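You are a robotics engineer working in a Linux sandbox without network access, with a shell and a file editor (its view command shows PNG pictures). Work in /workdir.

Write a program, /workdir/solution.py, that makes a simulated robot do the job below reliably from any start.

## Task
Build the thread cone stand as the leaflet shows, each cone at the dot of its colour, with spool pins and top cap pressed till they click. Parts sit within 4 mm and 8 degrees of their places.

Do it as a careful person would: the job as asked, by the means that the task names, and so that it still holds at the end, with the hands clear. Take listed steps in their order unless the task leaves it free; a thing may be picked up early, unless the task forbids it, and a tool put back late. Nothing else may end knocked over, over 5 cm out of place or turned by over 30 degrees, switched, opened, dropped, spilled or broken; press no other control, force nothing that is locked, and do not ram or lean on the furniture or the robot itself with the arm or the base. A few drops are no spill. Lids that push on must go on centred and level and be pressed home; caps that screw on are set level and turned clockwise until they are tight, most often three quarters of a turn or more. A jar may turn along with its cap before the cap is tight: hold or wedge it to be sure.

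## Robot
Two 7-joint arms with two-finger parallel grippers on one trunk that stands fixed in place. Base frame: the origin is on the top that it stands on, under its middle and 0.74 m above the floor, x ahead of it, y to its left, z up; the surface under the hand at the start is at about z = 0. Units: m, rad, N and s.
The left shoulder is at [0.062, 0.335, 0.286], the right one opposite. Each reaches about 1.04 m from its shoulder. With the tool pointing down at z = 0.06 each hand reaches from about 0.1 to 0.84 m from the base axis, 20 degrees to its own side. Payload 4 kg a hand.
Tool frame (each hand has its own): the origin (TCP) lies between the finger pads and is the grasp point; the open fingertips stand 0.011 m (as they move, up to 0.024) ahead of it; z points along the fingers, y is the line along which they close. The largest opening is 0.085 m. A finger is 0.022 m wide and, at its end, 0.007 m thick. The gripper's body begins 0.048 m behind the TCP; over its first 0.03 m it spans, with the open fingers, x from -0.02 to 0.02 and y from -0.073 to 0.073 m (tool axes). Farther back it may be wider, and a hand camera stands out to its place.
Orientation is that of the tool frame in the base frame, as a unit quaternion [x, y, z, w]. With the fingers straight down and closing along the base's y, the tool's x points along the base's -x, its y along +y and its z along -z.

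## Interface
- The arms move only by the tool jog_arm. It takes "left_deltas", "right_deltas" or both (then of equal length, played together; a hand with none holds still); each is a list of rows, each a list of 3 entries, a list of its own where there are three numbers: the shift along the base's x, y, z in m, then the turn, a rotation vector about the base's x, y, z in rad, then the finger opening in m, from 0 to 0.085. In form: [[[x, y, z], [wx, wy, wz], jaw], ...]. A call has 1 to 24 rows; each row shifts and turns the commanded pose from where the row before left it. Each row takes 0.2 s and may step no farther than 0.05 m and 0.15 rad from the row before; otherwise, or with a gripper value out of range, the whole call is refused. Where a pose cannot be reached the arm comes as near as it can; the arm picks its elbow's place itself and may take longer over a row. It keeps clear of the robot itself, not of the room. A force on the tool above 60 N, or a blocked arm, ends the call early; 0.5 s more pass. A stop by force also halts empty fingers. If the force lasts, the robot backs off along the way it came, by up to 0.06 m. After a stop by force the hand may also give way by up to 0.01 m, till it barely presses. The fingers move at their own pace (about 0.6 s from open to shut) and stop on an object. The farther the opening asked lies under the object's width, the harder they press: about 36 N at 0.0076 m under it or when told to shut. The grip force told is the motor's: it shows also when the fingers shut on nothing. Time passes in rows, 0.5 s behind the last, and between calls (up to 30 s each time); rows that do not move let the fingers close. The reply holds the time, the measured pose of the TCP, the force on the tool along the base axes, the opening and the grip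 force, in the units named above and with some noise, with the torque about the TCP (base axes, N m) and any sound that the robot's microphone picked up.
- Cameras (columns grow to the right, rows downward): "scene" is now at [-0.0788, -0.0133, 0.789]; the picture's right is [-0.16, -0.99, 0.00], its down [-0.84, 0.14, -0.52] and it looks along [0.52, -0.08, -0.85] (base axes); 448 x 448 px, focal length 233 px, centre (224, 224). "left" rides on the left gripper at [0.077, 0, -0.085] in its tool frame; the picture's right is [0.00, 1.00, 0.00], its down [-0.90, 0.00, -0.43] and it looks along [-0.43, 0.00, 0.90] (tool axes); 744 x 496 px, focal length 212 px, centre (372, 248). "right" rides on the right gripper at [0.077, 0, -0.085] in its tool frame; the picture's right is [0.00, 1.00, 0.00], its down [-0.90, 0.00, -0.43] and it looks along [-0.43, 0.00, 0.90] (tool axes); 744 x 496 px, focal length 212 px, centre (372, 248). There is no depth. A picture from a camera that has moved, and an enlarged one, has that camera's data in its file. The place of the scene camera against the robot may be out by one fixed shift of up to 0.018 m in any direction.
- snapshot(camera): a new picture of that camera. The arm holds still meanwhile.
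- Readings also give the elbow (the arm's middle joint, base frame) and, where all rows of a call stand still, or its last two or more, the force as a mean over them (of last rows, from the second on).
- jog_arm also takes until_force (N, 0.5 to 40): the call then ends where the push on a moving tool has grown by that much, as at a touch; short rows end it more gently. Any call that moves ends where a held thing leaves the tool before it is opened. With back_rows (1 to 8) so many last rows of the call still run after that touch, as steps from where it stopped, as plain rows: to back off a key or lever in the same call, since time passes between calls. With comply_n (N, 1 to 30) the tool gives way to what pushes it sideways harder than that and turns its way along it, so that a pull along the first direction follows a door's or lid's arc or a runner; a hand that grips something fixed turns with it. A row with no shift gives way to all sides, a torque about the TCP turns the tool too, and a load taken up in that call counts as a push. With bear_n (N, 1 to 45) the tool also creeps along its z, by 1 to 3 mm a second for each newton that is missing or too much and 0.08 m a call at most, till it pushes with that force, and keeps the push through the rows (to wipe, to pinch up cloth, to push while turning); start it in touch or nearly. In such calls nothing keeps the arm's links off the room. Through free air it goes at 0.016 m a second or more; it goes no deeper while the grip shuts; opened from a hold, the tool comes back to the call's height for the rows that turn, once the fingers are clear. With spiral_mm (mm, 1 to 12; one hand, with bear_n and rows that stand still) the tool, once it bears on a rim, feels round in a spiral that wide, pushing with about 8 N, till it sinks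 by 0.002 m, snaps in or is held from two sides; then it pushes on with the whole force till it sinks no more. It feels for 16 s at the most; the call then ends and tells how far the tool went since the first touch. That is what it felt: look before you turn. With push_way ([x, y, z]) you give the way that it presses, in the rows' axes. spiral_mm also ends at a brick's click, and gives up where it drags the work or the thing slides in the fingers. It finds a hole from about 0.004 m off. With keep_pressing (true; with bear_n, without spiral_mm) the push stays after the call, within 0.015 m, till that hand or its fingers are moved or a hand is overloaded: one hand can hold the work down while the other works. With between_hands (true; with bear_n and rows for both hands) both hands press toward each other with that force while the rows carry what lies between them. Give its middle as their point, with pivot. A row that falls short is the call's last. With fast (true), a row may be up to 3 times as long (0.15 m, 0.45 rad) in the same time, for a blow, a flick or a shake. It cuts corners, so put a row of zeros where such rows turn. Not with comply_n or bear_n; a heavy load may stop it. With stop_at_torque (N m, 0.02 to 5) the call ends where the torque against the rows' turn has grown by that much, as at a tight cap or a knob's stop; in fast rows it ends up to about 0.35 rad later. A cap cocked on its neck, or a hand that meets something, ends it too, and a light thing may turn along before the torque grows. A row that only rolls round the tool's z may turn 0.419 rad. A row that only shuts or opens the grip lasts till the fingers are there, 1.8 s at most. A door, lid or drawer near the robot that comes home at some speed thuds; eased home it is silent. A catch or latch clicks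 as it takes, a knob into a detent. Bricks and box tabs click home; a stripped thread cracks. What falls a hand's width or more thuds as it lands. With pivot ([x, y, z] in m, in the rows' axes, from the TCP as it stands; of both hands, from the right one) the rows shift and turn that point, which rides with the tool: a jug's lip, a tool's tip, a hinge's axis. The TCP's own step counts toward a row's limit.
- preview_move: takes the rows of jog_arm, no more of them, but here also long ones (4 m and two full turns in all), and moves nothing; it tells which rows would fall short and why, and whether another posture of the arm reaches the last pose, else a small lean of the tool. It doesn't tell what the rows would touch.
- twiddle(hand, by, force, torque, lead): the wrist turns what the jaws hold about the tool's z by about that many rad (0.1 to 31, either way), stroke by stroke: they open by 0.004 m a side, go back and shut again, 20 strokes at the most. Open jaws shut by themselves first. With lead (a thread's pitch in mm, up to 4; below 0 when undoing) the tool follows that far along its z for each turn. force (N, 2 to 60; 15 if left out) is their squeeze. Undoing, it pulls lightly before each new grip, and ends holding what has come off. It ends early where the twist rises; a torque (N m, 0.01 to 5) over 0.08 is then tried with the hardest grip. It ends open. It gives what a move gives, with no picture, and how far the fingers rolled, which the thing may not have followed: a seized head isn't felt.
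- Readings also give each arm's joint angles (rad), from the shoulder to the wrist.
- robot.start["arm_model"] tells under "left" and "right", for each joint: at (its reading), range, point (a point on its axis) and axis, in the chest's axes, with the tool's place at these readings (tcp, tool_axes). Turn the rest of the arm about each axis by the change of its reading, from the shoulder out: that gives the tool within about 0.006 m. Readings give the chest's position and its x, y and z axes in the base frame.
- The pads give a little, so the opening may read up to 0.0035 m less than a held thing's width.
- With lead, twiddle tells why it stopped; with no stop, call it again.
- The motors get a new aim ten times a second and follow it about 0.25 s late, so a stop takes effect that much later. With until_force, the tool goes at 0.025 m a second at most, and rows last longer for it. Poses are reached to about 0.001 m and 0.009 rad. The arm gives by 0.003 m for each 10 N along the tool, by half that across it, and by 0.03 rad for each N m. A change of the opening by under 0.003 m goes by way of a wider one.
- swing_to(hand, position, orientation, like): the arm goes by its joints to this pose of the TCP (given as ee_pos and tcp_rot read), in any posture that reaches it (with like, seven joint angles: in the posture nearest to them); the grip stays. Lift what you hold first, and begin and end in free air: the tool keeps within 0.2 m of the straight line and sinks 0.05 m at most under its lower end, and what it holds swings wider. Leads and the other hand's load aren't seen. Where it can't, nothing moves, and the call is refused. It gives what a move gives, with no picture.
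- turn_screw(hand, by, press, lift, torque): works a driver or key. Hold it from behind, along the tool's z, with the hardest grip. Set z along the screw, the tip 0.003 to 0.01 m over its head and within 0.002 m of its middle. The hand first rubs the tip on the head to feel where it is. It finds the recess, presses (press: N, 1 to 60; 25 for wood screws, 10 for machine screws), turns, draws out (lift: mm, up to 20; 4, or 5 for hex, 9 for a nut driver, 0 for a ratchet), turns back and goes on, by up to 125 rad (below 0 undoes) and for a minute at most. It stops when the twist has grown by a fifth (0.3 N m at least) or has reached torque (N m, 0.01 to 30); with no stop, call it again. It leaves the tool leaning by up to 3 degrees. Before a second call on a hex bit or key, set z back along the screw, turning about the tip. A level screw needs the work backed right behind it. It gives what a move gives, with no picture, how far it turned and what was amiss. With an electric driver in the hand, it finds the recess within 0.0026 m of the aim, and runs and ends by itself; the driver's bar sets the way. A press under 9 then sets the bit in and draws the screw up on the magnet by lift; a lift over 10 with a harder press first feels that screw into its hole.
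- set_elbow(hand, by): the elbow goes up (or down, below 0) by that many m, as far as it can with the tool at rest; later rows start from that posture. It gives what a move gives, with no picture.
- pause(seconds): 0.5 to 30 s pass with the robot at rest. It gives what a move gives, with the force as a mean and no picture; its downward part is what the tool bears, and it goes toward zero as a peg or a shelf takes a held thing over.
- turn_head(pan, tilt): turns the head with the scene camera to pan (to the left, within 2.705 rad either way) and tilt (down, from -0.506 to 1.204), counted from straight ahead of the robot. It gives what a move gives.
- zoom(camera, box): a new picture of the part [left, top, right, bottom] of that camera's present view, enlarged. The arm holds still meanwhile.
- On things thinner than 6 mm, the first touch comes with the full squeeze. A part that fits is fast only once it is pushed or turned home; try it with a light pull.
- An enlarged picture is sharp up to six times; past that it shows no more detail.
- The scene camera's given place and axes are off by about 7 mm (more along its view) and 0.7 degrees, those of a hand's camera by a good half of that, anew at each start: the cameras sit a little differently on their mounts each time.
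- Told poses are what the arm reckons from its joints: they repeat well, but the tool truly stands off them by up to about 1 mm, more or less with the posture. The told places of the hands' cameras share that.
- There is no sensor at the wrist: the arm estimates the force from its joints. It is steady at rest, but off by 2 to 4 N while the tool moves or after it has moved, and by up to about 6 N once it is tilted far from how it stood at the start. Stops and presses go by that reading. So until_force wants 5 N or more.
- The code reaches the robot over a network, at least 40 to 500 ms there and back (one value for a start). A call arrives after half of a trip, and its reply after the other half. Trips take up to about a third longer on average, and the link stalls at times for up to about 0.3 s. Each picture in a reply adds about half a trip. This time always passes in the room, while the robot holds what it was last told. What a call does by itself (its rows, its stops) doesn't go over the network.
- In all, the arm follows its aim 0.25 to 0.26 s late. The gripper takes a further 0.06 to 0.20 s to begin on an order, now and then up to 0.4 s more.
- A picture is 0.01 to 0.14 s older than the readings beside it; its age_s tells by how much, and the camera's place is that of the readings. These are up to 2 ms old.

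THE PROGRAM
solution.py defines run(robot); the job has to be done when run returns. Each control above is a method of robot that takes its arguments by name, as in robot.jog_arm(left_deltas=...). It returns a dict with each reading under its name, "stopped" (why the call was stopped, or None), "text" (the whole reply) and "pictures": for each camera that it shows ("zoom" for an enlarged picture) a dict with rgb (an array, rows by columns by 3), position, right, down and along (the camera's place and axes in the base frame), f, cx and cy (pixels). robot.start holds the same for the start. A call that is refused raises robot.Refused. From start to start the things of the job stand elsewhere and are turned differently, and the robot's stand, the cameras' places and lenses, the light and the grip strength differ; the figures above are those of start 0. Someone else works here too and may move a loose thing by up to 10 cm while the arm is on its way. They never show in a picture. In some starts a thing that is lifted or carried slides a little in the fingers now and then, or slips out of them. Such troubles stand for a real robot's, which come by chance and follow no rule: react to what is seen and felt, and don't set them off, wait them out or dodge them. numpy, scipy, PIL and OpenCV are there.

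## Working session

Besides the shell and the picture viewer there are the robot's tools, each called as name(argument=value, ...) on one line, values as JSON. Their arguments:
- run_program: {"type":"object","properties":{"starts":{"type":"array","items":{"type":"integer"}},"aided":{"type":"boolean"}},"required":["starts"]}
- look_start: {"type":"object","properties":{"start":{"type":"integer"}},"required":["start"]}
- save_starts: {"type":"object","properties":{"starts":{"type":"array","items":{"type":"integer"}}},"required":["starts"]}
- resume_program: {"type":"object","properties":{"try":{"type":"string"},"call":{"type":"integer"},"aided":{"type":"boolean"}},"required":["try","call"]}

Start 0 reads:
time_s: 0.0
left_ee_pos: [0.5413, 0.0464, 0.3153]
left_tcp_rot: [-0.001, 1.0, 0.0, 0.0]
left_ft_force: [0.0, 0.0, 0.0]
left_torque: [0.0, 0.0, 0.0]
left_gripper_width: 0.085
left_gripper_force: 0.0
left_joint angles: [0.37, 0.648, -0.36, 0.951, 0.213, 1.574, 2.48]
left_elbow: [0.2969, 0.2441, 0.623]
right_ee_pos: [0.5174, -0.3477, 0.2758]
right_tcp_rot: [0.0, 1.0, 0.0, 0.001]
right_ft_force: [0.0, 0.0, 0.0]
right_torque: [0.0, 0.0, 0.0]
right_gripper_width: 0.085
right_gripper_force: 0.1
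right_joint angles: [0.63, 0.531, 1.086, 1.51, -0.473, 1.386, -2.655]
right_elbow: [0.241, -0.2089, 0.6459]
chest position: [-0.0, -0.0, 0.2857]
chest axes: [[1.0, 0.0004, 0.0], [-0.0004, 1.0, 0.0], [0.0, 0.0, 1.0]]
head pan, tilt: [-0.161, 1.019]
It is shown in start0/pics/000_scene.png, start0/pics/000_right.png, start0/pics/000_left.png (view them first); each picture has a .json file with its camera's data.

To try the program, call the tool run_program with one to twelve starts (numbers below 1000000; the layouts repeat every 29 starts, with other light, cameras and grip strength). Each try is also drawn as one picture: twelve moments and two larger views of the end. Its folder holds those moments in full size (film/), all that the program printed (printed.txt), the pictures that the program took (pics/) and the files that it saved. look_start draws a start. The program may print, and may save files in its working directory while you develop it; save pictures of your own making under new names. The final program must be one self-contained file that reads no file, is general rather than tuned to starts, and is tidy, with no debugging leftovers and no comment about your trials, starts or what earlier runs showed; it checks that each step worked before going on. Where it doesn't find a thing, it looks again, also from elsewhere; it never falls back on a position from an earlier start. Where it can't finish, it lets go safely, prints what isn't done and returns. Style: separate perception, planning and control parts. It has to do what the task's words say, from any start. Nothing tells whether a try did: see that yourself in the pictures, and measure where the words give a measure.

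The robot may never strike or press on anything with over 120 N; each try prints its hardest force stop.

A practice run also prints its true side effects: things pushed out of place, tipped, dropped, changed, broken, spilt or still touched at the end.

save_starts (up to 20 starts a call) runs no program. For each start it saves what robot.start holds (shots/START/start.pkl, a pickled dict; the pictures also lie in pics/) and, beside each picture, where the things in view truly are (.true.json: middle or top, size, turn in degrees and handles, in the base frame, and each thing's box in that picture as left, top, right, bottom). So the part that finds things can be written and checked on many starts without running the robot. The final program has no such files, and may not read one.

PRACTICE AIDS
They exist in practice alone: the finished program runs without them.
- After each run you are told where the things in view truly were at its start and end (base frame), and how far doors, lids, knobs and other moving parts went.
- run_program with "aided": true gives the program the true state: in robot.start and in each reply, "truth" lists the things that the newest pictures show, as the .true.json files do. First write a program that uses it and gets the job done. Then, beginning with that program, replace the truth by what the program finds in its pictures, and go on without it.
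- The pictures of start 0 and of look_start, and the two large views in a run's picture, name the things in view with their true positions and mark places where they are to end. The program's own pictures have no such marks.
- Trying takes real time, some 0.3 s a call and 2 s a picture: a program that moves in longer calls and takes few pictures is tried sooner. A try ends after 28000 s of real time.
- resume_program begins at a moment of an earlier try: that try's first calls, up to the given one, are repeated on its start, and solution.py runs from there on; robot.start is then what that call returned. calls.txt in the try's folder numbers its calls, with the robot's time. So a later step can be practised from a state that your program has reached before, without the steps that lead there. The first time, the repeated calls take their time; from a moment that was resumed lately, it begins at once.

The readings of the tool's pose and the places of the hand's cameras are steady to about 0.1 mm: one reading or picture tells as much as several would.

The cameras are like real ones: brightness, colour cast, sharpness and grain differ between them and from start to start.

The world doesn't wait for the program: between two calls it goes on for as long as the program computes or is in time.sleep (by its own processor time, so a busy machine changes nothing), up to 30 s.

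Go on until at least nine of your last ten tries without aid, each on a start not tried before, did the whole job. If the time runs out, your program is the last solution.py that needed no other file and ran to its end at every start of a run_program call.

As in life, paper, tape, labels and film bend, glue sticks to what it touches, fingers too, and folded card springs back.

```bash
cd /workdir; ls -laR . | head -50; cat start0/pics/*.json; nproc; free -g; python3 -V; pip list 2>/dev/null
```

```text
.:
total 16
drwxr-xr-x  4 agent agent 4096 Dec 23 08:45 .
drwxr-xr-x 22 root  root  4096 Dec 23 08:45 ..
drwxr-xr-x  2 agent agent 4096 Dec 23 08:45 pics
drwxr-xr-x  3 agent agent 4096 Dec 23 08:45 start0

./pics:
total 8
drwxr-xr-x 2 agent agent 4096 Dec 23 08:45 .
drwxr-xr-x 4 agent agent 4096 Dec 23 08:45 ..

./start0:
total 12
drwxr-xr-x 3 agent agent 4096 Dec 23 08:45 .
drwxr-xr-x 4 agent agent 4096 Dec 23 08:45 ..
drwxr-xr-x 2 agent agent 4096 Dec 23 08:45 pics

./start0/pics:
total 1420
drwxr-xr-x 2 agent agent   4096 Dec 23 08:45 .
drwxr-xr-x 3 agent agent   4096 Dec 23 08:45 ..
-rw-r--r-- 1 agent agent    196 Jan  1  1970 000_left.json
-rw-r--r-- 1 agent agent 574462 Jan  1  1970 000_left.png
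-rw-r--r-- 1 agent agent    194 Jan  1  1970 000_right.json
-rw-r--r-- 1 agent agent 573552 Jan  1  1970 000_right.png
-rw-r--r-- 1 agent agent    200 Jan  1  1970 000_scene.json
-rw-r--r-- 1 agent agent 276108 Jan  1  1970 000_scene.png
{"position": [0.4644, 0.0464, 0.3996], "right": [-0.0012, 1.0, -0.0001], "down": [0.9022, 0.0011, 0.4312], "along": [0.4312, 0.0003, -0.9022], "f": 212.3, "cx": 372.0, "cy": 248.0, "age_s": 0.106}{"position": [0.4412, -0.3481, 0.3603], "right": [-0.0012, 1.0, -0.0], "down": [0.9015, 0.0012, 0.4327], "along": [0.4327, 0.0005, -0.9015], "f": 212.3, "cx": 372.0, "cy": 248.0, "age_s": 0.088}{"position": [-0.0788, -0.0133, 0.789], "right": [-0.1604, -0.9871, 0.0], "down": [-0.8403, 0.1365, -0.5246], "along": [0.5178, -0.0841, -0.8514], "f": 232.6, "cx": 224.0, "cy": 224.0, "age_s": 0.108}2
               total        used        free      shared  buff/cache   available
Mem:               3           0           3           0           0           3
Swap:              0           0           0
Python 3.13.15
```

View /workdir/start0/pics/000_scene.png

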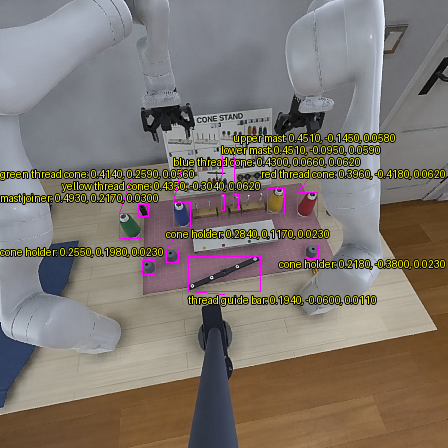

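View /workdir/start0/pics/000_right.png

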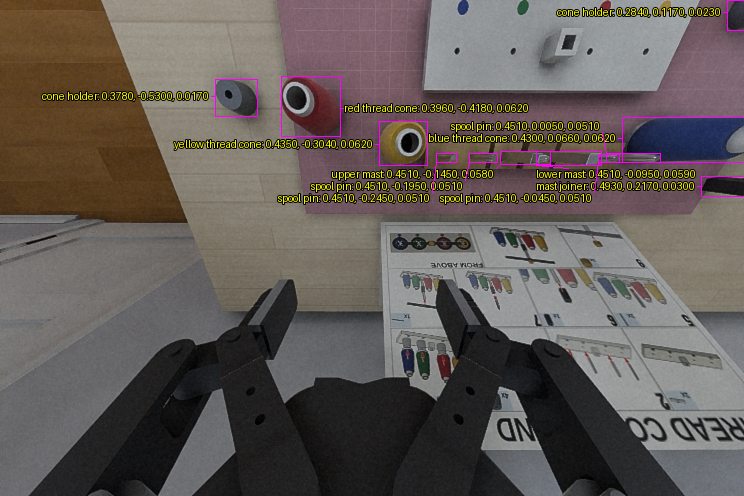

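View /workdir/start0/pics/000_left.png

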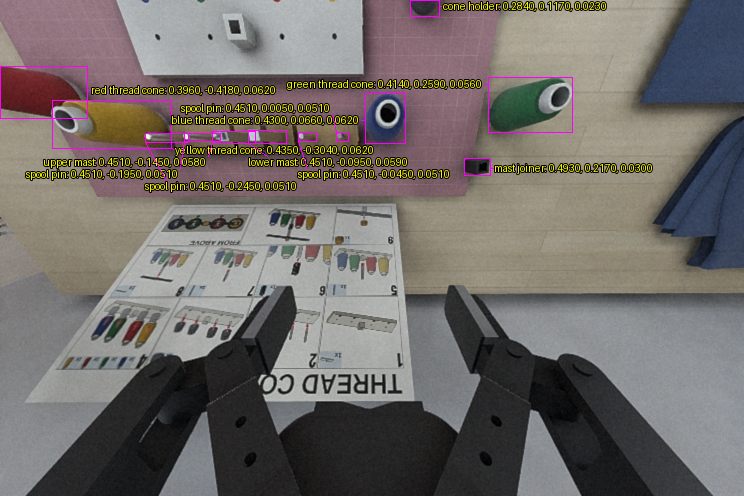

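save_starts(starts=[0,1,2,3,4,5,6,7,8,9,10,11,12,13,14,15,16,17,18,19])

```text
shots/0: start.pkl, pics/000_scene.true.json, pics/000_right.true.json, pics/000_left.true.json
shots/1: start.pkl, pics/000_scene.true.json, pics/000_right.true.json, pics/000_left.true.json
shots/2: start.pkl, pics/000_scene.true.json, pics/000_right.true.json, pics/000_left.true.json
shots/3: start.pkl, pics/000_scene.true.json, pics/000_right.true.json, pics/000_left.true.json
shots/4: start.pkl, pics/000_scene.true.json, pics/000_right.true.json, pics/000_left.true.json
shots/5: start.pkl, pics/000_scene.true.json, pics/000_right.true.json, pics/000_left.true.json
shots/6: start.pkl, pics/000_scene.true.json, pics/000_right.true.json, pics/000_left.true.json
shots/7: start.pkl, pics/000_scene.true.json, pics/000_right.true.json, pics/000_left.true.json
shots/8: start.pkl, pics/000_scene.true.json, pics/000_right.true.json, pics/000_left.true.json
shots/9: start.pkl, pics/000_scene.true.json, pics/000_right.true.json, pics/000_left.true.json
shots/10: start.pkl, pics/000_scene.true.json, pics/000_right.true.json, pics/000_left.true.json
shots/11: start.pkl, pics/000_scene.true.json, pics/000_right.true.json, pics/000_left.true.json
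shots/12: start.pkl, pics/000_scene.true.json, pics/000_right.true.json, pics/000_left.true.json
shots/13: start.pkl, pics/000_scene.true.json, pics/000_right.true.json, pics/000_left.true.json
shots/14: start.pkl, pics/000_scene.true.json, pics/000_right.true.json, pics/000_left.true.json
shots/15: start.pkl, pics/000_scene.true.json, pics/000_right.true.json, pics/000_left.true.json
shots/16: start.pkl, pics/000_scene.true.json, pics/000_right.true.json, pics/000_left.true.json
shots/17: start.pkl, pics/000_scene.true.json, pics/000_right.true.json, pics/000_left.true.json
shots/18: start.pkl, pics/000_scene.true.json, pics/000_right.true.json, pics/000_left.true.json
shots/19: start.pkl, pics/000_scene.true.json, pics/000_right.true.json, pics/000_left.true.json
```

look_start(start=1)

```text
time_s: 0.0
left_ee_pos: [0.4311, 0.3319, 0.2831]
left_tcp_rot: [0.001, 1.0, 0.001, 0.0]
left_ft_force: [0.0, 0.0, 0.0]
left_torque: [0.0, 0.0, 0.0]
left_gripper_width: 0.0853
left_gripper_force: 0.3
left_joint angles: [-0.942, 0.644, -1.559, 1.71, 0.651, 1.454, 2.44]
left_elbow: [0.196, 0.537, 0.6261]
right_ee_pos: [0.4379, -0.1411, 0.319]
right_tcp_rot: [0.0, 1.0, 0.0, 0.001]
right_ft_force: [0.0, 0.0, 0.0]
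right_torque: [0.0, 0.0, 0.0]
right_gripper_width: 0.0853
right_gripper_force: 0.1
right_joint angles: [-0.023, 0.347, -0.686, 1.48, 0.222, 1.391, 2.466]
right_elbow: [0.2001, -0.3402, 0.683]
chest position: [0.0, -0.0, 0.2858]
chest axes: [[1.0, 0.0004, 0.0], [-0.0004, 1.0, 0.0], [0.0, 0.0, 1.0]]
head pan, tilt: [0.068, 0.981]
pictures: runs/002_start1/pics/000_scene.png, runs/002_start1/pics/000_right.png, runs/002_start1/pics/000_left.png
```

```bash
cd /workdir; ls -R shots/0 runs; cat shots/0/pics/*.true.json; python3 -c "
import pickle
d=pickle.load(open('shots/0/start.pkl','rb'))
for k,v in d.items():
    if k=='pictures':
        for c,p in v.items(): print(c,{a:(b if a!='rgb' else b.shape) for a,b in p.items()})
    else: print(k,v)
"
```

```text
runs:
002_start1

runs/002_start1:
pics

runs/002_start1/pics:
000_left.json
000_left.png
000_right.json
000_right.png
000_scene.json
000_scene.png

shots/0:
pics
start.pkl

shots/0/pics:
000_left.json
000_left.png
000_left.true.json
000_right.json
000_right.png
000_right.true.json
000_scene.json
000_scene.png
000_scene.true.json
{"time_s": 0.0, "things": [{"name": "cone holder", "centre": [0.255, 0.198, 0.023], "size": [0.04, 0.04, 0.034], "yaw": -165.0, "tilt": 0, "foot_top_z": [0.006, 0.04]}, {"name": "yellow thread cone", "centre": [0.435, -0.304, 0.062], "size": [0.059, 0.059, 0.112], "yaw": 163.0, "tilt": 0, "foot_top_z": [0.006, 0.118], "box": [52, 100, 171, 148]}, {"name": "cone holder", "centre": [0.284, 0.117, 0.023], "size": [0.04, 0.04, 0.034], "yaw": 88.0, "tilt": 0, "foot_top_z": [0.006, 0.04], "box": [410, 0, 439, 16]}, {"name": "red thread cone", "centre": [0.396, -0.418, 0.062], "size": [0.059, 0.059, 0.112], "yaw": -90.0, "tilt": 0, "foot_top_z": [0.006, 0.118], "box": [0, 66, 87, 118]}, {"name": "cone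 holder", "centre": [0.378, -0.53, 0.017], "size": [0.04, 0.04, 0.034], "yaw": -156.0, "tilt": 0, "foot_top_z": [0.0, 0.034]}, {"name": "green thread cone", "centre": [0.414, 0.259, 0.056], "size": [0.059, 0.059, 0.112], "yaw": -50.0, "tilt": 0, "foot_top_z": [0.0, 0.112], "box": [488, 77, 572, 132]}, {"name": "cone holder", "centre": [0.218, -0.38, 0.023], "size": [0.04, 0.04, 0.034], "yaw": -178.0, "tilt": 0, "foot_top_z": [0.006, 0.04]}, {"name": "blue thread cone", "centre": [0.43, 0.066, 0.062], "size": [0.059, 0.059, 0.112], "yaw": -82.0, "tilt": 0, "foot_top_z": [0.006, 0.118], "box": [365, 93, 405, 143]}, {"name": "lower mast", "centre": [0.451, -0.095, 0.059], "size": [0.012, 0.012, 0.105], "yaw": -90.0, "tilt": 0, "foot_top_z": [0.006, 0.111], "box": [248, 130, 286, 143]}, {"name": "mast joiner", "centre": [0.493, 0.217, 0.03], "size": [0.02, 0.02, 0.048], "yaw": -80.0, "tilt": 0, "foot_top_z": [0.006, 0.054], "box": [464, 158, 490, 175]}, {"name": "upper mast", "centre": [0.451, -0.145, 0.058], "size": [0.012, 0.012, 0.103], "yaw": -90.0, "tilt": 0, "foot_top_z": [0.006, 0.109], "box": [212, 131, 255, 143]}, {"name": "thread guide bar", "centre": [0.194, -0.06, 0.011], "size": [0.264, 0.022, 0.01], "yaw": -75.0, "tilt": 0, "foot_top_z": [0.006, 0.016]}, {"name": "spool pin", "centre": [0.451, 0.005, 0.051], "size": [0.009, 0.009, 0.075], "yaw": -90.0, "tilt": 0, "foot_top_z": [0.013, 0.088], "box": [336, 132, 348, 141]}, {"name": "spool pin", "centre": [0.451, -0.045, 0.051], "size": [0.009, 0.009, 0.075], "yaw": -90.0, "tilt": 0, "foot_top_z": [0.013, 0.088], "box": [298, 132, 316, 141]}, {"name": "spool pin", "centre": [0.451, -0.195, 0.051], "size": [0.009, 0.009, 0.075], "yaw": -90.0, "tilt": 0, "foot_top_z": [0.013, 0.088], "box": [184, 133, 220, 141]}, {"name":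 "spool pin", "centre": [0.451, -0.245, 0.051], "size": [0.009, 0.009, 0.075], "yaw": -90.0, "tilt": 0, "foot_top_z": [0.013, 0.088], "box": [145, 133, 188, 142]}]}{"time_s": 0.0, "things": [{"name": "cone holder", "centre": [0.255, 0.198, 0.023], "size": [0.04, 0.04, 0.034], "yaw": -165.0, "tilt": 0, "foot_top_z": [0.006, 0.04]}, {"name": "yellow thread cone", "centre": [0.435, -0.304, 0.062], "size": [0.059, 0.059, 0.112], "yaw": 163.0, "tilt": 0, "foot_top_z": [0.006, 0.118], "box": [379, 121, 427, 165]}, {"name": "cone holder", "centre": [0.284, 0.117, 0.023], "size": [0.04, 0.04, 0.034], "yaw": 88.0, "tilt": 0, "foot_top_z": [0.006, 0.04], "box": [727, 0, 744, 30]}, {"name": "red thread cone", "centre": [0.396, -0.418, 0.062], "size": [0.059, 0.059, 0.112], "yaw": -90.0, "tilt": 0, "foot_top_z": [0.006, 0.118], "box": [281, 76, 340, 136]}, {"name": "cone holder", "centre": [0.378, -0.53, 0.017], "size": [0.04, 0.04, 0.034], "yaw": -156.0, "tilt": 0, "foot_top_z": [0.0, 0.034], "box": [215, 79, 257, 116]}, {"name": "green thread cone", "centre": [0.414, 0.259, 0.056], "size": [0.059, 0.059, 0.112], "yaw": -50.0, "tilt": 0, "foot_top_z": [0.0, 0.112]}, {"name": "cone holder", "centre": [0.218, -0.38, 0.023], "size": [0.04, 0.04, 0.034], "yaw": -178.0, "tilt": 0, "foot_top_z": [0.006, 0.04]}, {"name": "blue thread cone", "centre": [0.43, 0.066, 0.062], "size": [0.059, 0.059, 0.112], "yaw": -82.0, "tilt": 0, "foot_top_z": [0.006, 0.118], "box": [622, 117, 744, 162]}, {"name": "lower mast", "centre": [0.451, -0.095, 0.059], "size": [0.012, 0.012, 0.105], "yaw": -90.0, "tilt": 0, "foot_top_z": [0.006, 0.111], "box": [536, 151, 601, 165]}, {"name": "mast joiner", "centre": [0.493, 0.217, 0.03], "size": [0.02, 0.02, 0.048], "yaw": -80.0, "tilt": 0, "foot_top_z": [0.006, 0.054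], "box": [701, 176, 744, 196]}, {"name": "upper mast", "centre": [0.451, -0.145, 0.058], "size": [0.012, 0.012, 0.103], "yaw": -90.0, "tilt": 0, "foot_top_z": [0.006, 0.109], "box": [500, 151, 550, 164]}, {"name": "thread guide bar", "centre": [0.194, -0.06, 0.011], "size": [0.264, 0.022, 0.01], "yaw": -75.0, "tilt": 0, "foot_top_z": [0.006, 0.016]}, {"name": "spool pin", "centre": [0.451, 0.005, 0.051], "size": [0.009, 0.009, 0.075], "yaw": -90.0, "tilt": 0, "foot_top_z": [0.013, 0.088], "box": [606, 153, 660, 162]}, {"name": "spool pin", "centre": [0.451, -0.045, 0.051], "size": [0.009, 0.009, 0.075], "yaw": -90.0, "tilt": 0, "foot_top_z": [0.013, 0.088], "box": [598, 154, 619, 162]}, {"name": "spool pin", "centre": [0.451, -0.195, 0.051], "size": [0.009, 0.009, 0.075], "yaw": -90.0, "tilt": 0, "foot_top_z": [0.013, 0.088], "box": [469, 153, 497, 162]}, {"name": "spool pin", "centre": [0.451, -0.245, 0.051], "size": [0.009, 0.009, 0.075], "yaw": -90.0, "tilt": 0, "foot_top_z": [0.013, 0.088], "box": [436, 153, 456, 162]}]}{"time_s": 0.0, "things": [{"name": "cone holder", "centre": [0.255, 0.198, 0.023], "size": [0.04, 0.04, 0.034], "yaw": -165.0, "tilt": 0, "foot_top_z": [0.006, 0.04], "box": [142, 260, 155, 274]}, {"name": "yellow thread cone", "centre": [0.435, -0.304, 0.062], "size": [0.059, 0.059, 0.112], "yaw": 163.0, "tilt": 0, "foot_top_z": [0.006, 0.118], "box": [267, 188, 284, 213]}, {"name": "cone holder", "centre": [0.284, 0.117, 0.023], "size": [0.04, 0.04, 0.034], "yaw": 88.0, "tilt": 0, "foot_top_z": [0.006, 0.04], "box": [166, 249, 178, 262]}, {"name": "red thread cone", "centre": [0.396, -0.418, 0.062], "size": [0.059, 0.059, 0.112], "yaw": -90.0, "tilt": 0, "foot_top_z": [0.006, 0.118], "box": [297, 192, 317, 217]}, {"name": "cone holder", "centre":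 [0.378, -0.53, 0.017], "size": [0.04, 0.04, 0.034], "yaw": -156.0, "tilt": 0, "foot_top_z": [0.0, 0.034]}, {"name": "green thread cone", "centre": [0.414, 0.259, 0.056], "size": [0.059, 0.059, 0.112], "yaw": -50.0, "tilt": 0, "foot_top_z": [0.0, 0.112], "box": [119, 213, 141, 238]}, {"name": "cone holder", "centre": [0.218, -0.38, 0.023], "size": [0.04, 0.04, 0.034], "yaw": -178.0, "tilt": 0, "foot_top_z": [0.006, 0.04], "box": [305, 245, 318, 258]}, {"name": "blue thread cone", "centre": [0.43, 0.066, 0.062], "size": [0.059, 0.059, 0.112], "yaw": -82.0, "tilt": 0, "foot_top_z": [0.006, 0.118], "box": [173, 202, 190, 227]}, {"name": "lower mast", "centre": [0.451, -0.095, 0.059], "size": [0.012, 0.012, 0.105], "yaw": -90.0, "tilt": 0, "foot_top_z": [0.006, 0.111], "box": [221, 194, 224, 210]}, {"name": "mast joiner", "centre": [0.493, 0.217, 0.03], "size": [0.02, 0.02, 0.048], "yaw": -80.0, "tilt": 0, "foot_top_z": [0.006, 0.054], "box": [138, 204, 148, 216]}, {"name": "upper mast", "centre": [0.451, -0.145, 0.058], "size": [0.012, 0.012, 0.103], "yaw": -90.0, "tilt": 0, "foot_top_z": [0.006, 0.109], "box": [233, 194, 238, 209]}, {"name": "thread guide bar", "centre": [0.194, -0.06, 0.011], "size": [0.264, 0.022, 0.01], "yaw": -75.0, "tilt": 0, "foot_top_z": [0.006, 0.016], "box": [188, 256, 260, 291]}, {"name": "spool pin", "centre": [0.451, 0.005, 0.051], "size": [0.009, 0.009, 0.075], "yaw": -90.0, "tilt": 0, "foot_top_z": [0.013, 0.088]}, {"name": "spool pin", "centre": [0.451, -0.045, 0.051], "size": [0.009, 0.009, 0.075], "yaw": -90.0, "tilt": 0, "foot_top_z": [0.013, 0.088]}, {"name": "spool pin", "centre": [0.451, -0.195, 0.051], "size": [0.009, 0.009, 0.075], "yaw": -90.0, "tilt": 0, "foot_top_z": [0.013, 0.088]}, {"name": "spool pin", "centre": [0.451, -0.245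, 0.051], "size": [0.009, 0.009, 0.075], "yaw": -90.0, "tilt": 0, "foot_top_z": [0.013, 0.088]}]}stopped None
text time_s: 0.0
left_ee_pos: [0.5413, 0.0464, 0.3153]
left_tcp_rot: [-0.001, 1.0, 0.0, 0.0]
left_ft_force: [0.0, 0.0, 0.0]
left_torque: [0.0, 0.0, 0.0]
left_gripper_width: 0.085
left_gripper_force: 0.0
left_joint angles: [0.37, 0.648, -0.36, 0.951, 0.213, 1.574, 2.48]
left_elbow: [0.2969, 0.2441, 0.623]
right_ee_pos: [0.5174, -0.3477, 0.2758]
right_tcp_rot: [0.0, 1.0, 0.0, 0.001]
right_ft_force: [0.0, 0.0, 0.0]
right_torque: [0.0, 0.0, 0.0]
right_gripper_width: 0.085
right_gripper_force: 0.1
right_joint angles: [0.63, 0.531, 1.086, 1.51, -0.473, 1.386, -2.655]
right_elbow: [0.241, -0.2089, 0.6459]
chest position: [-0.0, -0.0, 0.2857]
chest axes: [[1.0, 0.0004, 0.0], [-0.0004, 1.0, 0.0], [0.0, 0.0, 1.0]]
head pan, tilt: [-0.161, 1.019]
time_s 0.0
left_ee_pos [0.5413, 0.0464, 0.3153]
left_tcp_rot [-0.001, 1.0, 0.0, 0.0]
left_ft_force [0.0, 0.0, 0.0]
left_torque [0.0, 0.0, 0.0]
left_gripper_width 0.085
left_gripper_force 0.0
left_joint angles [0.37, 0.648, -0.36, 0.951, 0.213, 1.574, 2.48]
left_elbow [0.2969, 0.2441, 0.623]
right_ee_pos [0.5174, -0.3477, 0.2758]
right_tcp_rot [0.0, 1.0, 0.0, 0.001]
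right_ft_force [0.0, 0.0, 0.0]
right_torque [0.0, 0.0, 0.0]
right_gripper_width 0.085
right_gripper_force 0.1
right_joint angles [0.63, 0.531, 1.086, 1.51, -0.473, 1.386, -2.655]
right_elbow [0.241, -0.2089, 0.6459]
chest position [-0.0, -0.0, 0.2857]
chest axes [[1.0, 0.0004, 0.0], [-0.0004, 1.0, 0.0], [0.0, 0.0, 1.0]]
head pan, tilt [-0.161, 1.019]
scene {'position': array([-0.0788, -0.0133,  0.789 ]), 'right': array([-0.1604, -0.9871,  0.    ]), 'down': array([-0.8403,  0.1365, -0.5246]), 'along': array([ 0.5178, -0.0841, -0.8514]), 'f': 232.6, 'cx': 224.0, 'cy': 224.0, 'age_s': 0.108, 'rgb': (448, 448, 3)}
right {'position': array([ 0.4412, -0.3481,  0.3603]), 'right': array([-0.0012,  1.    , -0.    ]), 'down': array([0.9015, 0.0012, 0.4327]), 'along': array([ 4.327e-01,  5.000e-04, -9.015e-01]), 'f': 212.3, 'cx': 372.0, 'cy': 248.0, 'age_s': 0.088, 'rgb': (496, 744, 3)}
left {'position': array([0.4644, 0.0464, 0.3996]), 'right': array([-1.2e-03,  1.0e+00, -1.0e-04]), 'down': array([0.9022, 0.0011, 0.4312]), 'along': array([ 4.312e-01,  3.000e-04, -9.022e-01]), 'f': 212.3, 'cx': 372.0, 'cy': 248.0, 'age_s': 0.106, 'rgb': (496, 744, 3)}
arm_model {'left': {'at': [0.37018, 0.64769, -0.35901, 0.95155, 0.21328, 1.57341, 2.48081], 'range': [[-3.05433, 3.05433], [-2.19911, 2.19911], [-3.05433, 3.05433], [0.03491, 2.53073], [-3.05433, 3.05433], [-2.04204, 2.04204], [-3.05433, 3.05433]], 'point': [[0.06, 0.33, -0.1283], [0.0619, 0.335, 0.0], [0.1826, 0.295, 0.1678], [0.2971, 0.2442, 0.3369], [0.4579, 0.1114, 0.3388], [0.5415, 0.0463, 0.3391], [0.5414, 0.0461, 0.1717]], 'axis': [[0.0, 0.0, -1.0], [0.3618, 0.9323, 0.0], [0.5625, -0.2183, 0.7974], [0.5999, 0.7715, -0.212], [0.7898, -0.6133, 0.0028], [0.6133, 0.7898, -0.0003], [0.0, -0.0003, -1.0]], 'slides': [False, False, False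, False, False, False, False], 'tcp': [0.5414, 0.0461, 0.0296], 'tool_axes': [[-1.0, -0.0006, 0.0], [-0.0006, 1.0, -0.0003], [0.0, -0.0003, -1.0]]}, 'right': {'at': [0.62954, 0.53075, 1.08559, 1.51023, -0.47351, 1.38492, -2.65482], 'range': [[-3.05433, 3.05433], [-2.19911, 2.19911], [-3.05433, 3.05433], [0.03491, 2.53073], [-3.05433, 3.05433], [-2.04204, 2.04204], [-3.05433, 3.05433]], 'point': [[0.06, -0.33, -0.1283], [0.0632, -0.3343, 0.0], [0.153, -0.2768, 0.1815], [0.2412, -0.2088, 0.3601], [0.4246, -0.2993, 0.319], [0.5167, -0.3478, 0.2996], [0.5171, -0.3477, 0.1321]], 'axis': [[0.0, 0.0, 1.0], [-0.5888, 0.8083, 0.0], [-0.4091, -0.298, -0.8625], [0.3421, 0.8261, -0.4477], [-0.8692, 0.4593, 0.1833], [0.4673, 0.8841, 0.0006], [-0.0016, 0.0001, 1.0]], 'slides': [False, False, False, False, False, False, False], 'tcp': [0.5173, -0.3477, -0.0099], 'tool_axes': [[-1.0, -0.0004, -0.0016], [-0.0004, 1.0, -0.0001], [0.0016, -0.0001, -1.0]]}}
```

View /workdir/runs/002_start1/pics/000_scene.png

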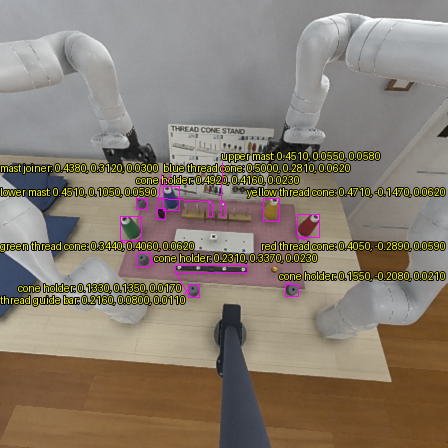

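View /workdir/runs/002_start1/pics/000_right.png

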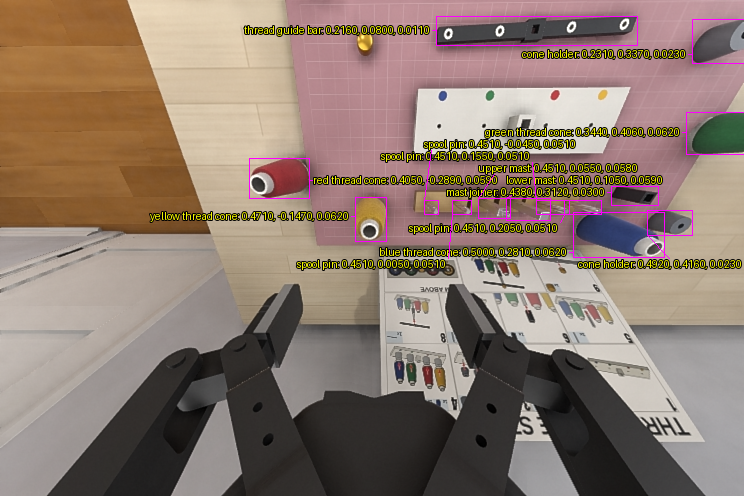

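```bash
cd /workdir; cat > solution.py <<'EOF'
import numpy as np
def run(robot):
    r = robot.zoom(camera="scene", box=[160,100,280,220])
    print(r['text'])
    r = robot.zoom(camera="scene", box=[160,105,235,180])
    r = robot.zoom(camera="scene", box=[205,105,280,180])
    r = robot.zoom(camera="scene", box=[180,190,290,300])
    r = robot.zoom(camera="right", box=[370,210,744,460])
    r = robot.zoom(camera="right", box=[410,0,710,200])
    r = robot.zoom(camera="left", box=[110,0,410,200])
    r = robot.zoom(camera="left", box=[20,180,420,446])
    print({k:v for k,v in r.items() if k!='pictures'})
    print({k:v for k,v in r['pictures']['zoom'].items() if k!='rgb'}, r['pictures']['zoom']['rgb'].shape)
EOF
python3 - <<'EOF'
import pickle, numpy as np
from PIL import Image
ims=[]
for s in range(20):
    d=pickle.load(open(f'shots/{s}/start.pkl','rb'))
    ims.append(d['pictures']['scene']['rgb'][90:340,60:390])
rows=[np.hstack(ims[i*4:i*4+4]) for i in range(5)]
Image.fromarray(np.vstack(rows)).save('m_scene.png')
EOF
```

```text
(no output)
```

run_program(starts=[0])

```text
start 0: the program ran to its end; ended at 1 s after 8 calls; force stops 0; side effects: none; picture: runs/003_start0/film.png
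truly, at the start (base frame, m): cone holder middle [0.255, 0.198, 0.023], turned -165.0 degrees; yellow thread cone middle [0.435, -0.304, 0.062], turned 163.0 degrees; cone holder middle [0.284, 0.117, 0.023], turned 88.0 degrees; red thread cone middle [0.396, -0.418, 0.062], turned -90.0 degrees; cone holder middle [0.378, -0.53, 0.017], turned -156.0 degrees; green thread cone middle [0.414, 0.259, 0.056], turned -50.0 degrees; cone holder middle [0.218, -0.38, 0.023], turned -178.0 degrees; blue thread cone middle [0.43, 0.066, 0.062], turned -82.0 degrees; lower mast middle [0.451, -0.095, 0.059], turned -90.0 degrees; mast joiner middle [0.493, 0.217, 0.03], turned -80.0 degrees; upper mast middle [0.451, -0.145, 0.058], turned -90.0 degrees; thread guide bar middle [0.194, -0.06, 0.011], turned -75.0 degrees; spool pin middle [0.451, 0.005, 0.051], turned -90.0 degrees; spool pin middle [0.451, -0.045, 0.051], turned -90.0 degrees; spool pin middle [0.451, -0.195, 0.051], turned -90.0 degrees; spool pin middle [0.451, -0.245, 0.051], turned -90.0 degrees
truly, at the end (base frame, m): cone holder middle [0.255, 0.198, 0.023], turned -165.0 degrees; yellow thread cone middle [0.435, -0.304, 0.062], turned 163.0 degrees; cone holder middle [0.284, 0.117, 0.023], turned 88.0 degrees; red thread cone middle [0.396, -0.418, 0.062], turned -90.0 degrees; cone holder middle [0.378, -0.53, 0.017], turned -156.0 degrees; green thread cone middle [0.414, 0.259, 0.056], turned -50.0 degrees; cone holder middle [0.218, -0.38, 0.023], turned -178.0 degrees; blue thread cone middle [0.43, 0.066, 0.062], turned -82.0 degrees; lower mast middle [0.451, -0.095, 0.059], turned -90.0 degrees; mast joiner middle [0.493, 0.217, 0.03], turned -80.0 degrees; upper mast middle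 [0.451, -0.145, 0.058], turned -90.0 degrees; thread guide bar middle [0.194, -0.06, 0.011], turned -75.0 degrees; spool pin middle [0.451, 0.005, 0.051], turned -90.0 degrees; spool pin middle [0.451, -0.045, 0.051], turned -90.0 degrees; spool pin middle [0.451, -0.195, 0.051], turned -90.0 degrees; spool pin middle [0.451, -0.245, 0.051], turned -90.0 degrees
3.73 times; it has an f, cx and cy of its own
{'stopped': None, 'text': '1.86 times; it has an f, cx and cy of its own', '1.86 times; it has an f, cx and cy of its own': ''}
{'position': array([0.4645, 0.0462, 0.3997]), 'right': array([-8.e-04,  1.e+00, -2.e-04]), 'down': array([9.021e-01, 8.000e-04, 4.313e-01]), 'along': array([ 4.313e-01,  1.000e-04, -9.021e-01]), 'f': 394.8, 'cx': 654.7, 'cy': 127.1, 'age_s': 0.101} (496, 744, 3)
```

View /workdir/m_scene.png

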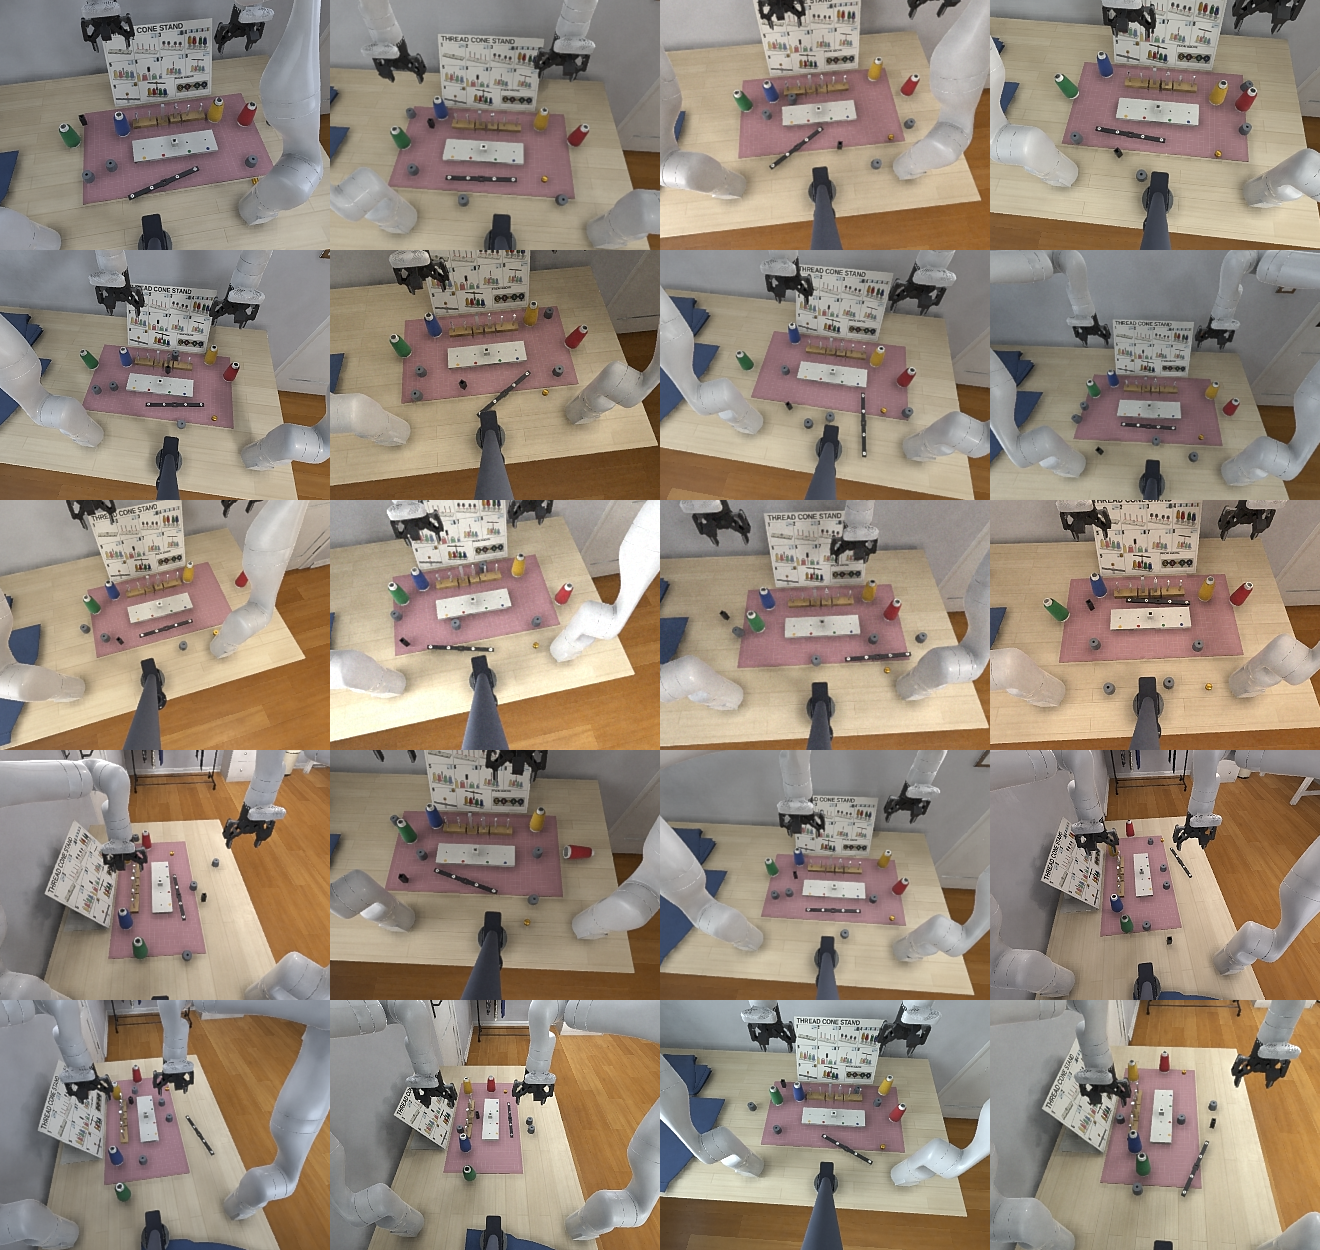

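```bash
cd /workdir; ls -R runs/003_start0; cat runs/003_start0/calls.txt
```

```text
runs/003_start0:
calls.txt
film
film.png
pics
printed.txt
solution.py

runs/003_start0/film:
00_0s.png
01_0s.png
02_0s.png
03_0s.png
04_0s.png
05_0s.png
06_1s.png
07_1s.png
08_1s.png
09_1s.png
10_1s.png
11_1s.png

runs/003_start0/pics:
000_left.json
000_left.png
000_right.json
000_right.png
000_scene.json
000_scene.png
001_zoom.json
001_zoom.png
002_zoom.json
002_zoom.png
003_zoom.json
003_zoom.png
004_zoom.json
004_zoom.png
005_zoom.json
005_zoom.png
006_zoom.json
006_zoom.png
007_zoom.json
007_zoom.png
008_zoom.json
008_zoom.png
1 0.1 s zoom
2 0.1 s zoom
3 0.2 s zoom
4 0.3 s zoom
5 0.4 s zoom
6 0.5 s zoom
7 0.6 s zoom
8 0.7 s zoom
```

View /workdir/runs/003_start0/film.png

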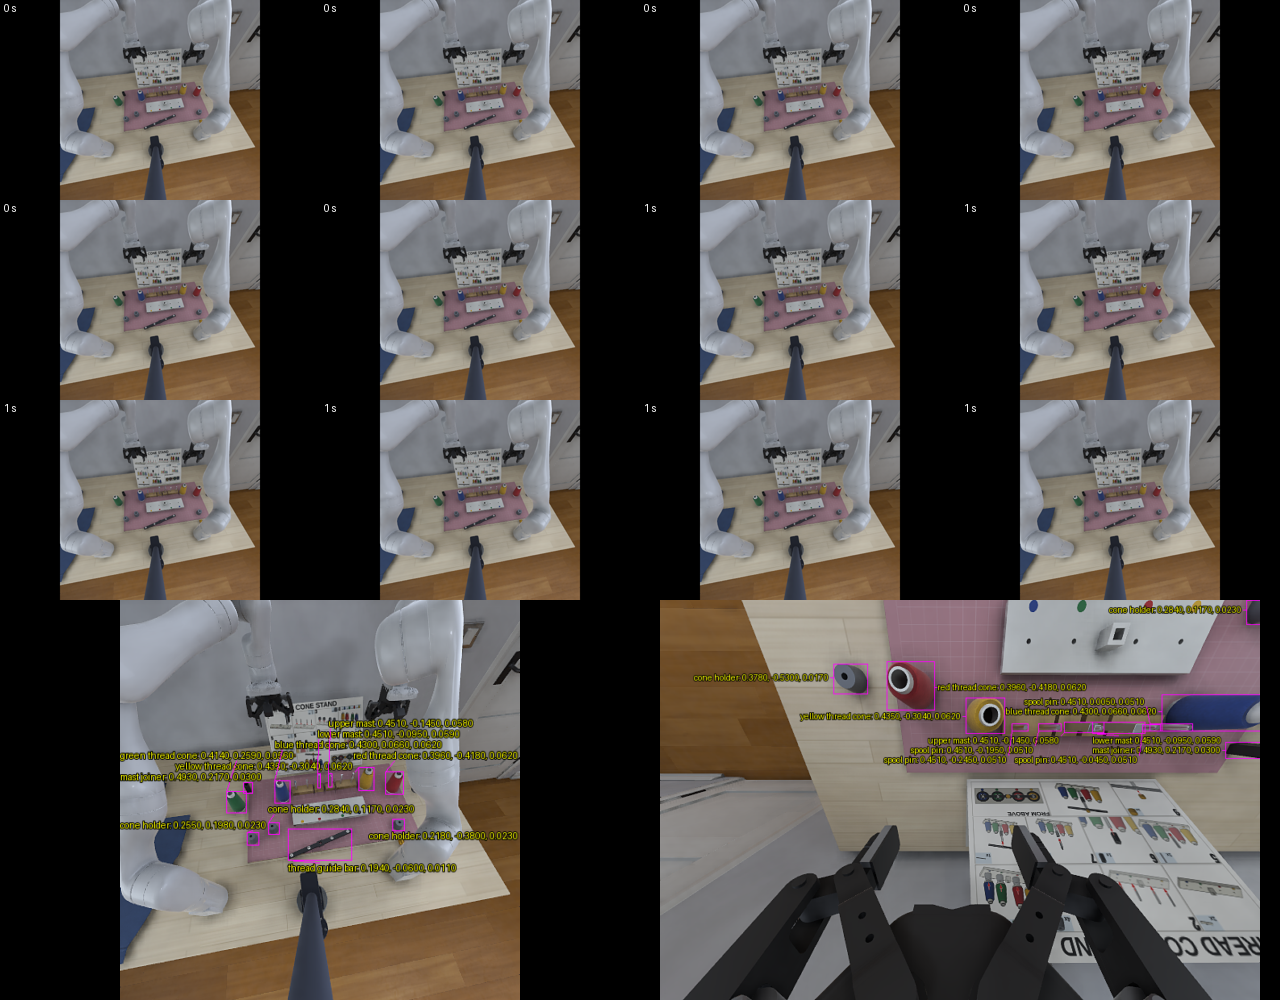

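```bash
cd /workdir; python3 - <<'EOF'
from PIL import Image
p='runs/003_start0/pics/'
ims=[Image.open(p+f'00{i}_zoom.png') for i in (1,2,3,4)]
print([i.size for i in ims])
W=Image.new('RGB',(896,896))
for k,i in enumerate(ims): W.paste(i,((k%2)*448,(k//2)*448))
W=W.resize((1344,1344),Image.LANCZOS)
W.save('m1.png')
ims=[Image.open(p+f'00{i}_zoom.png') for i in (5,6,7,8)]
W=Image.new('RGB',(1488,992))
for k,i in enumerate(ims): W.paste(i.rotate(180),((k%2)*744,(k//2)*496))
W.save('m2.png')
EOF
```

```text
[(448, 448), (448, 448), (448, 448), (448, 448)]
```

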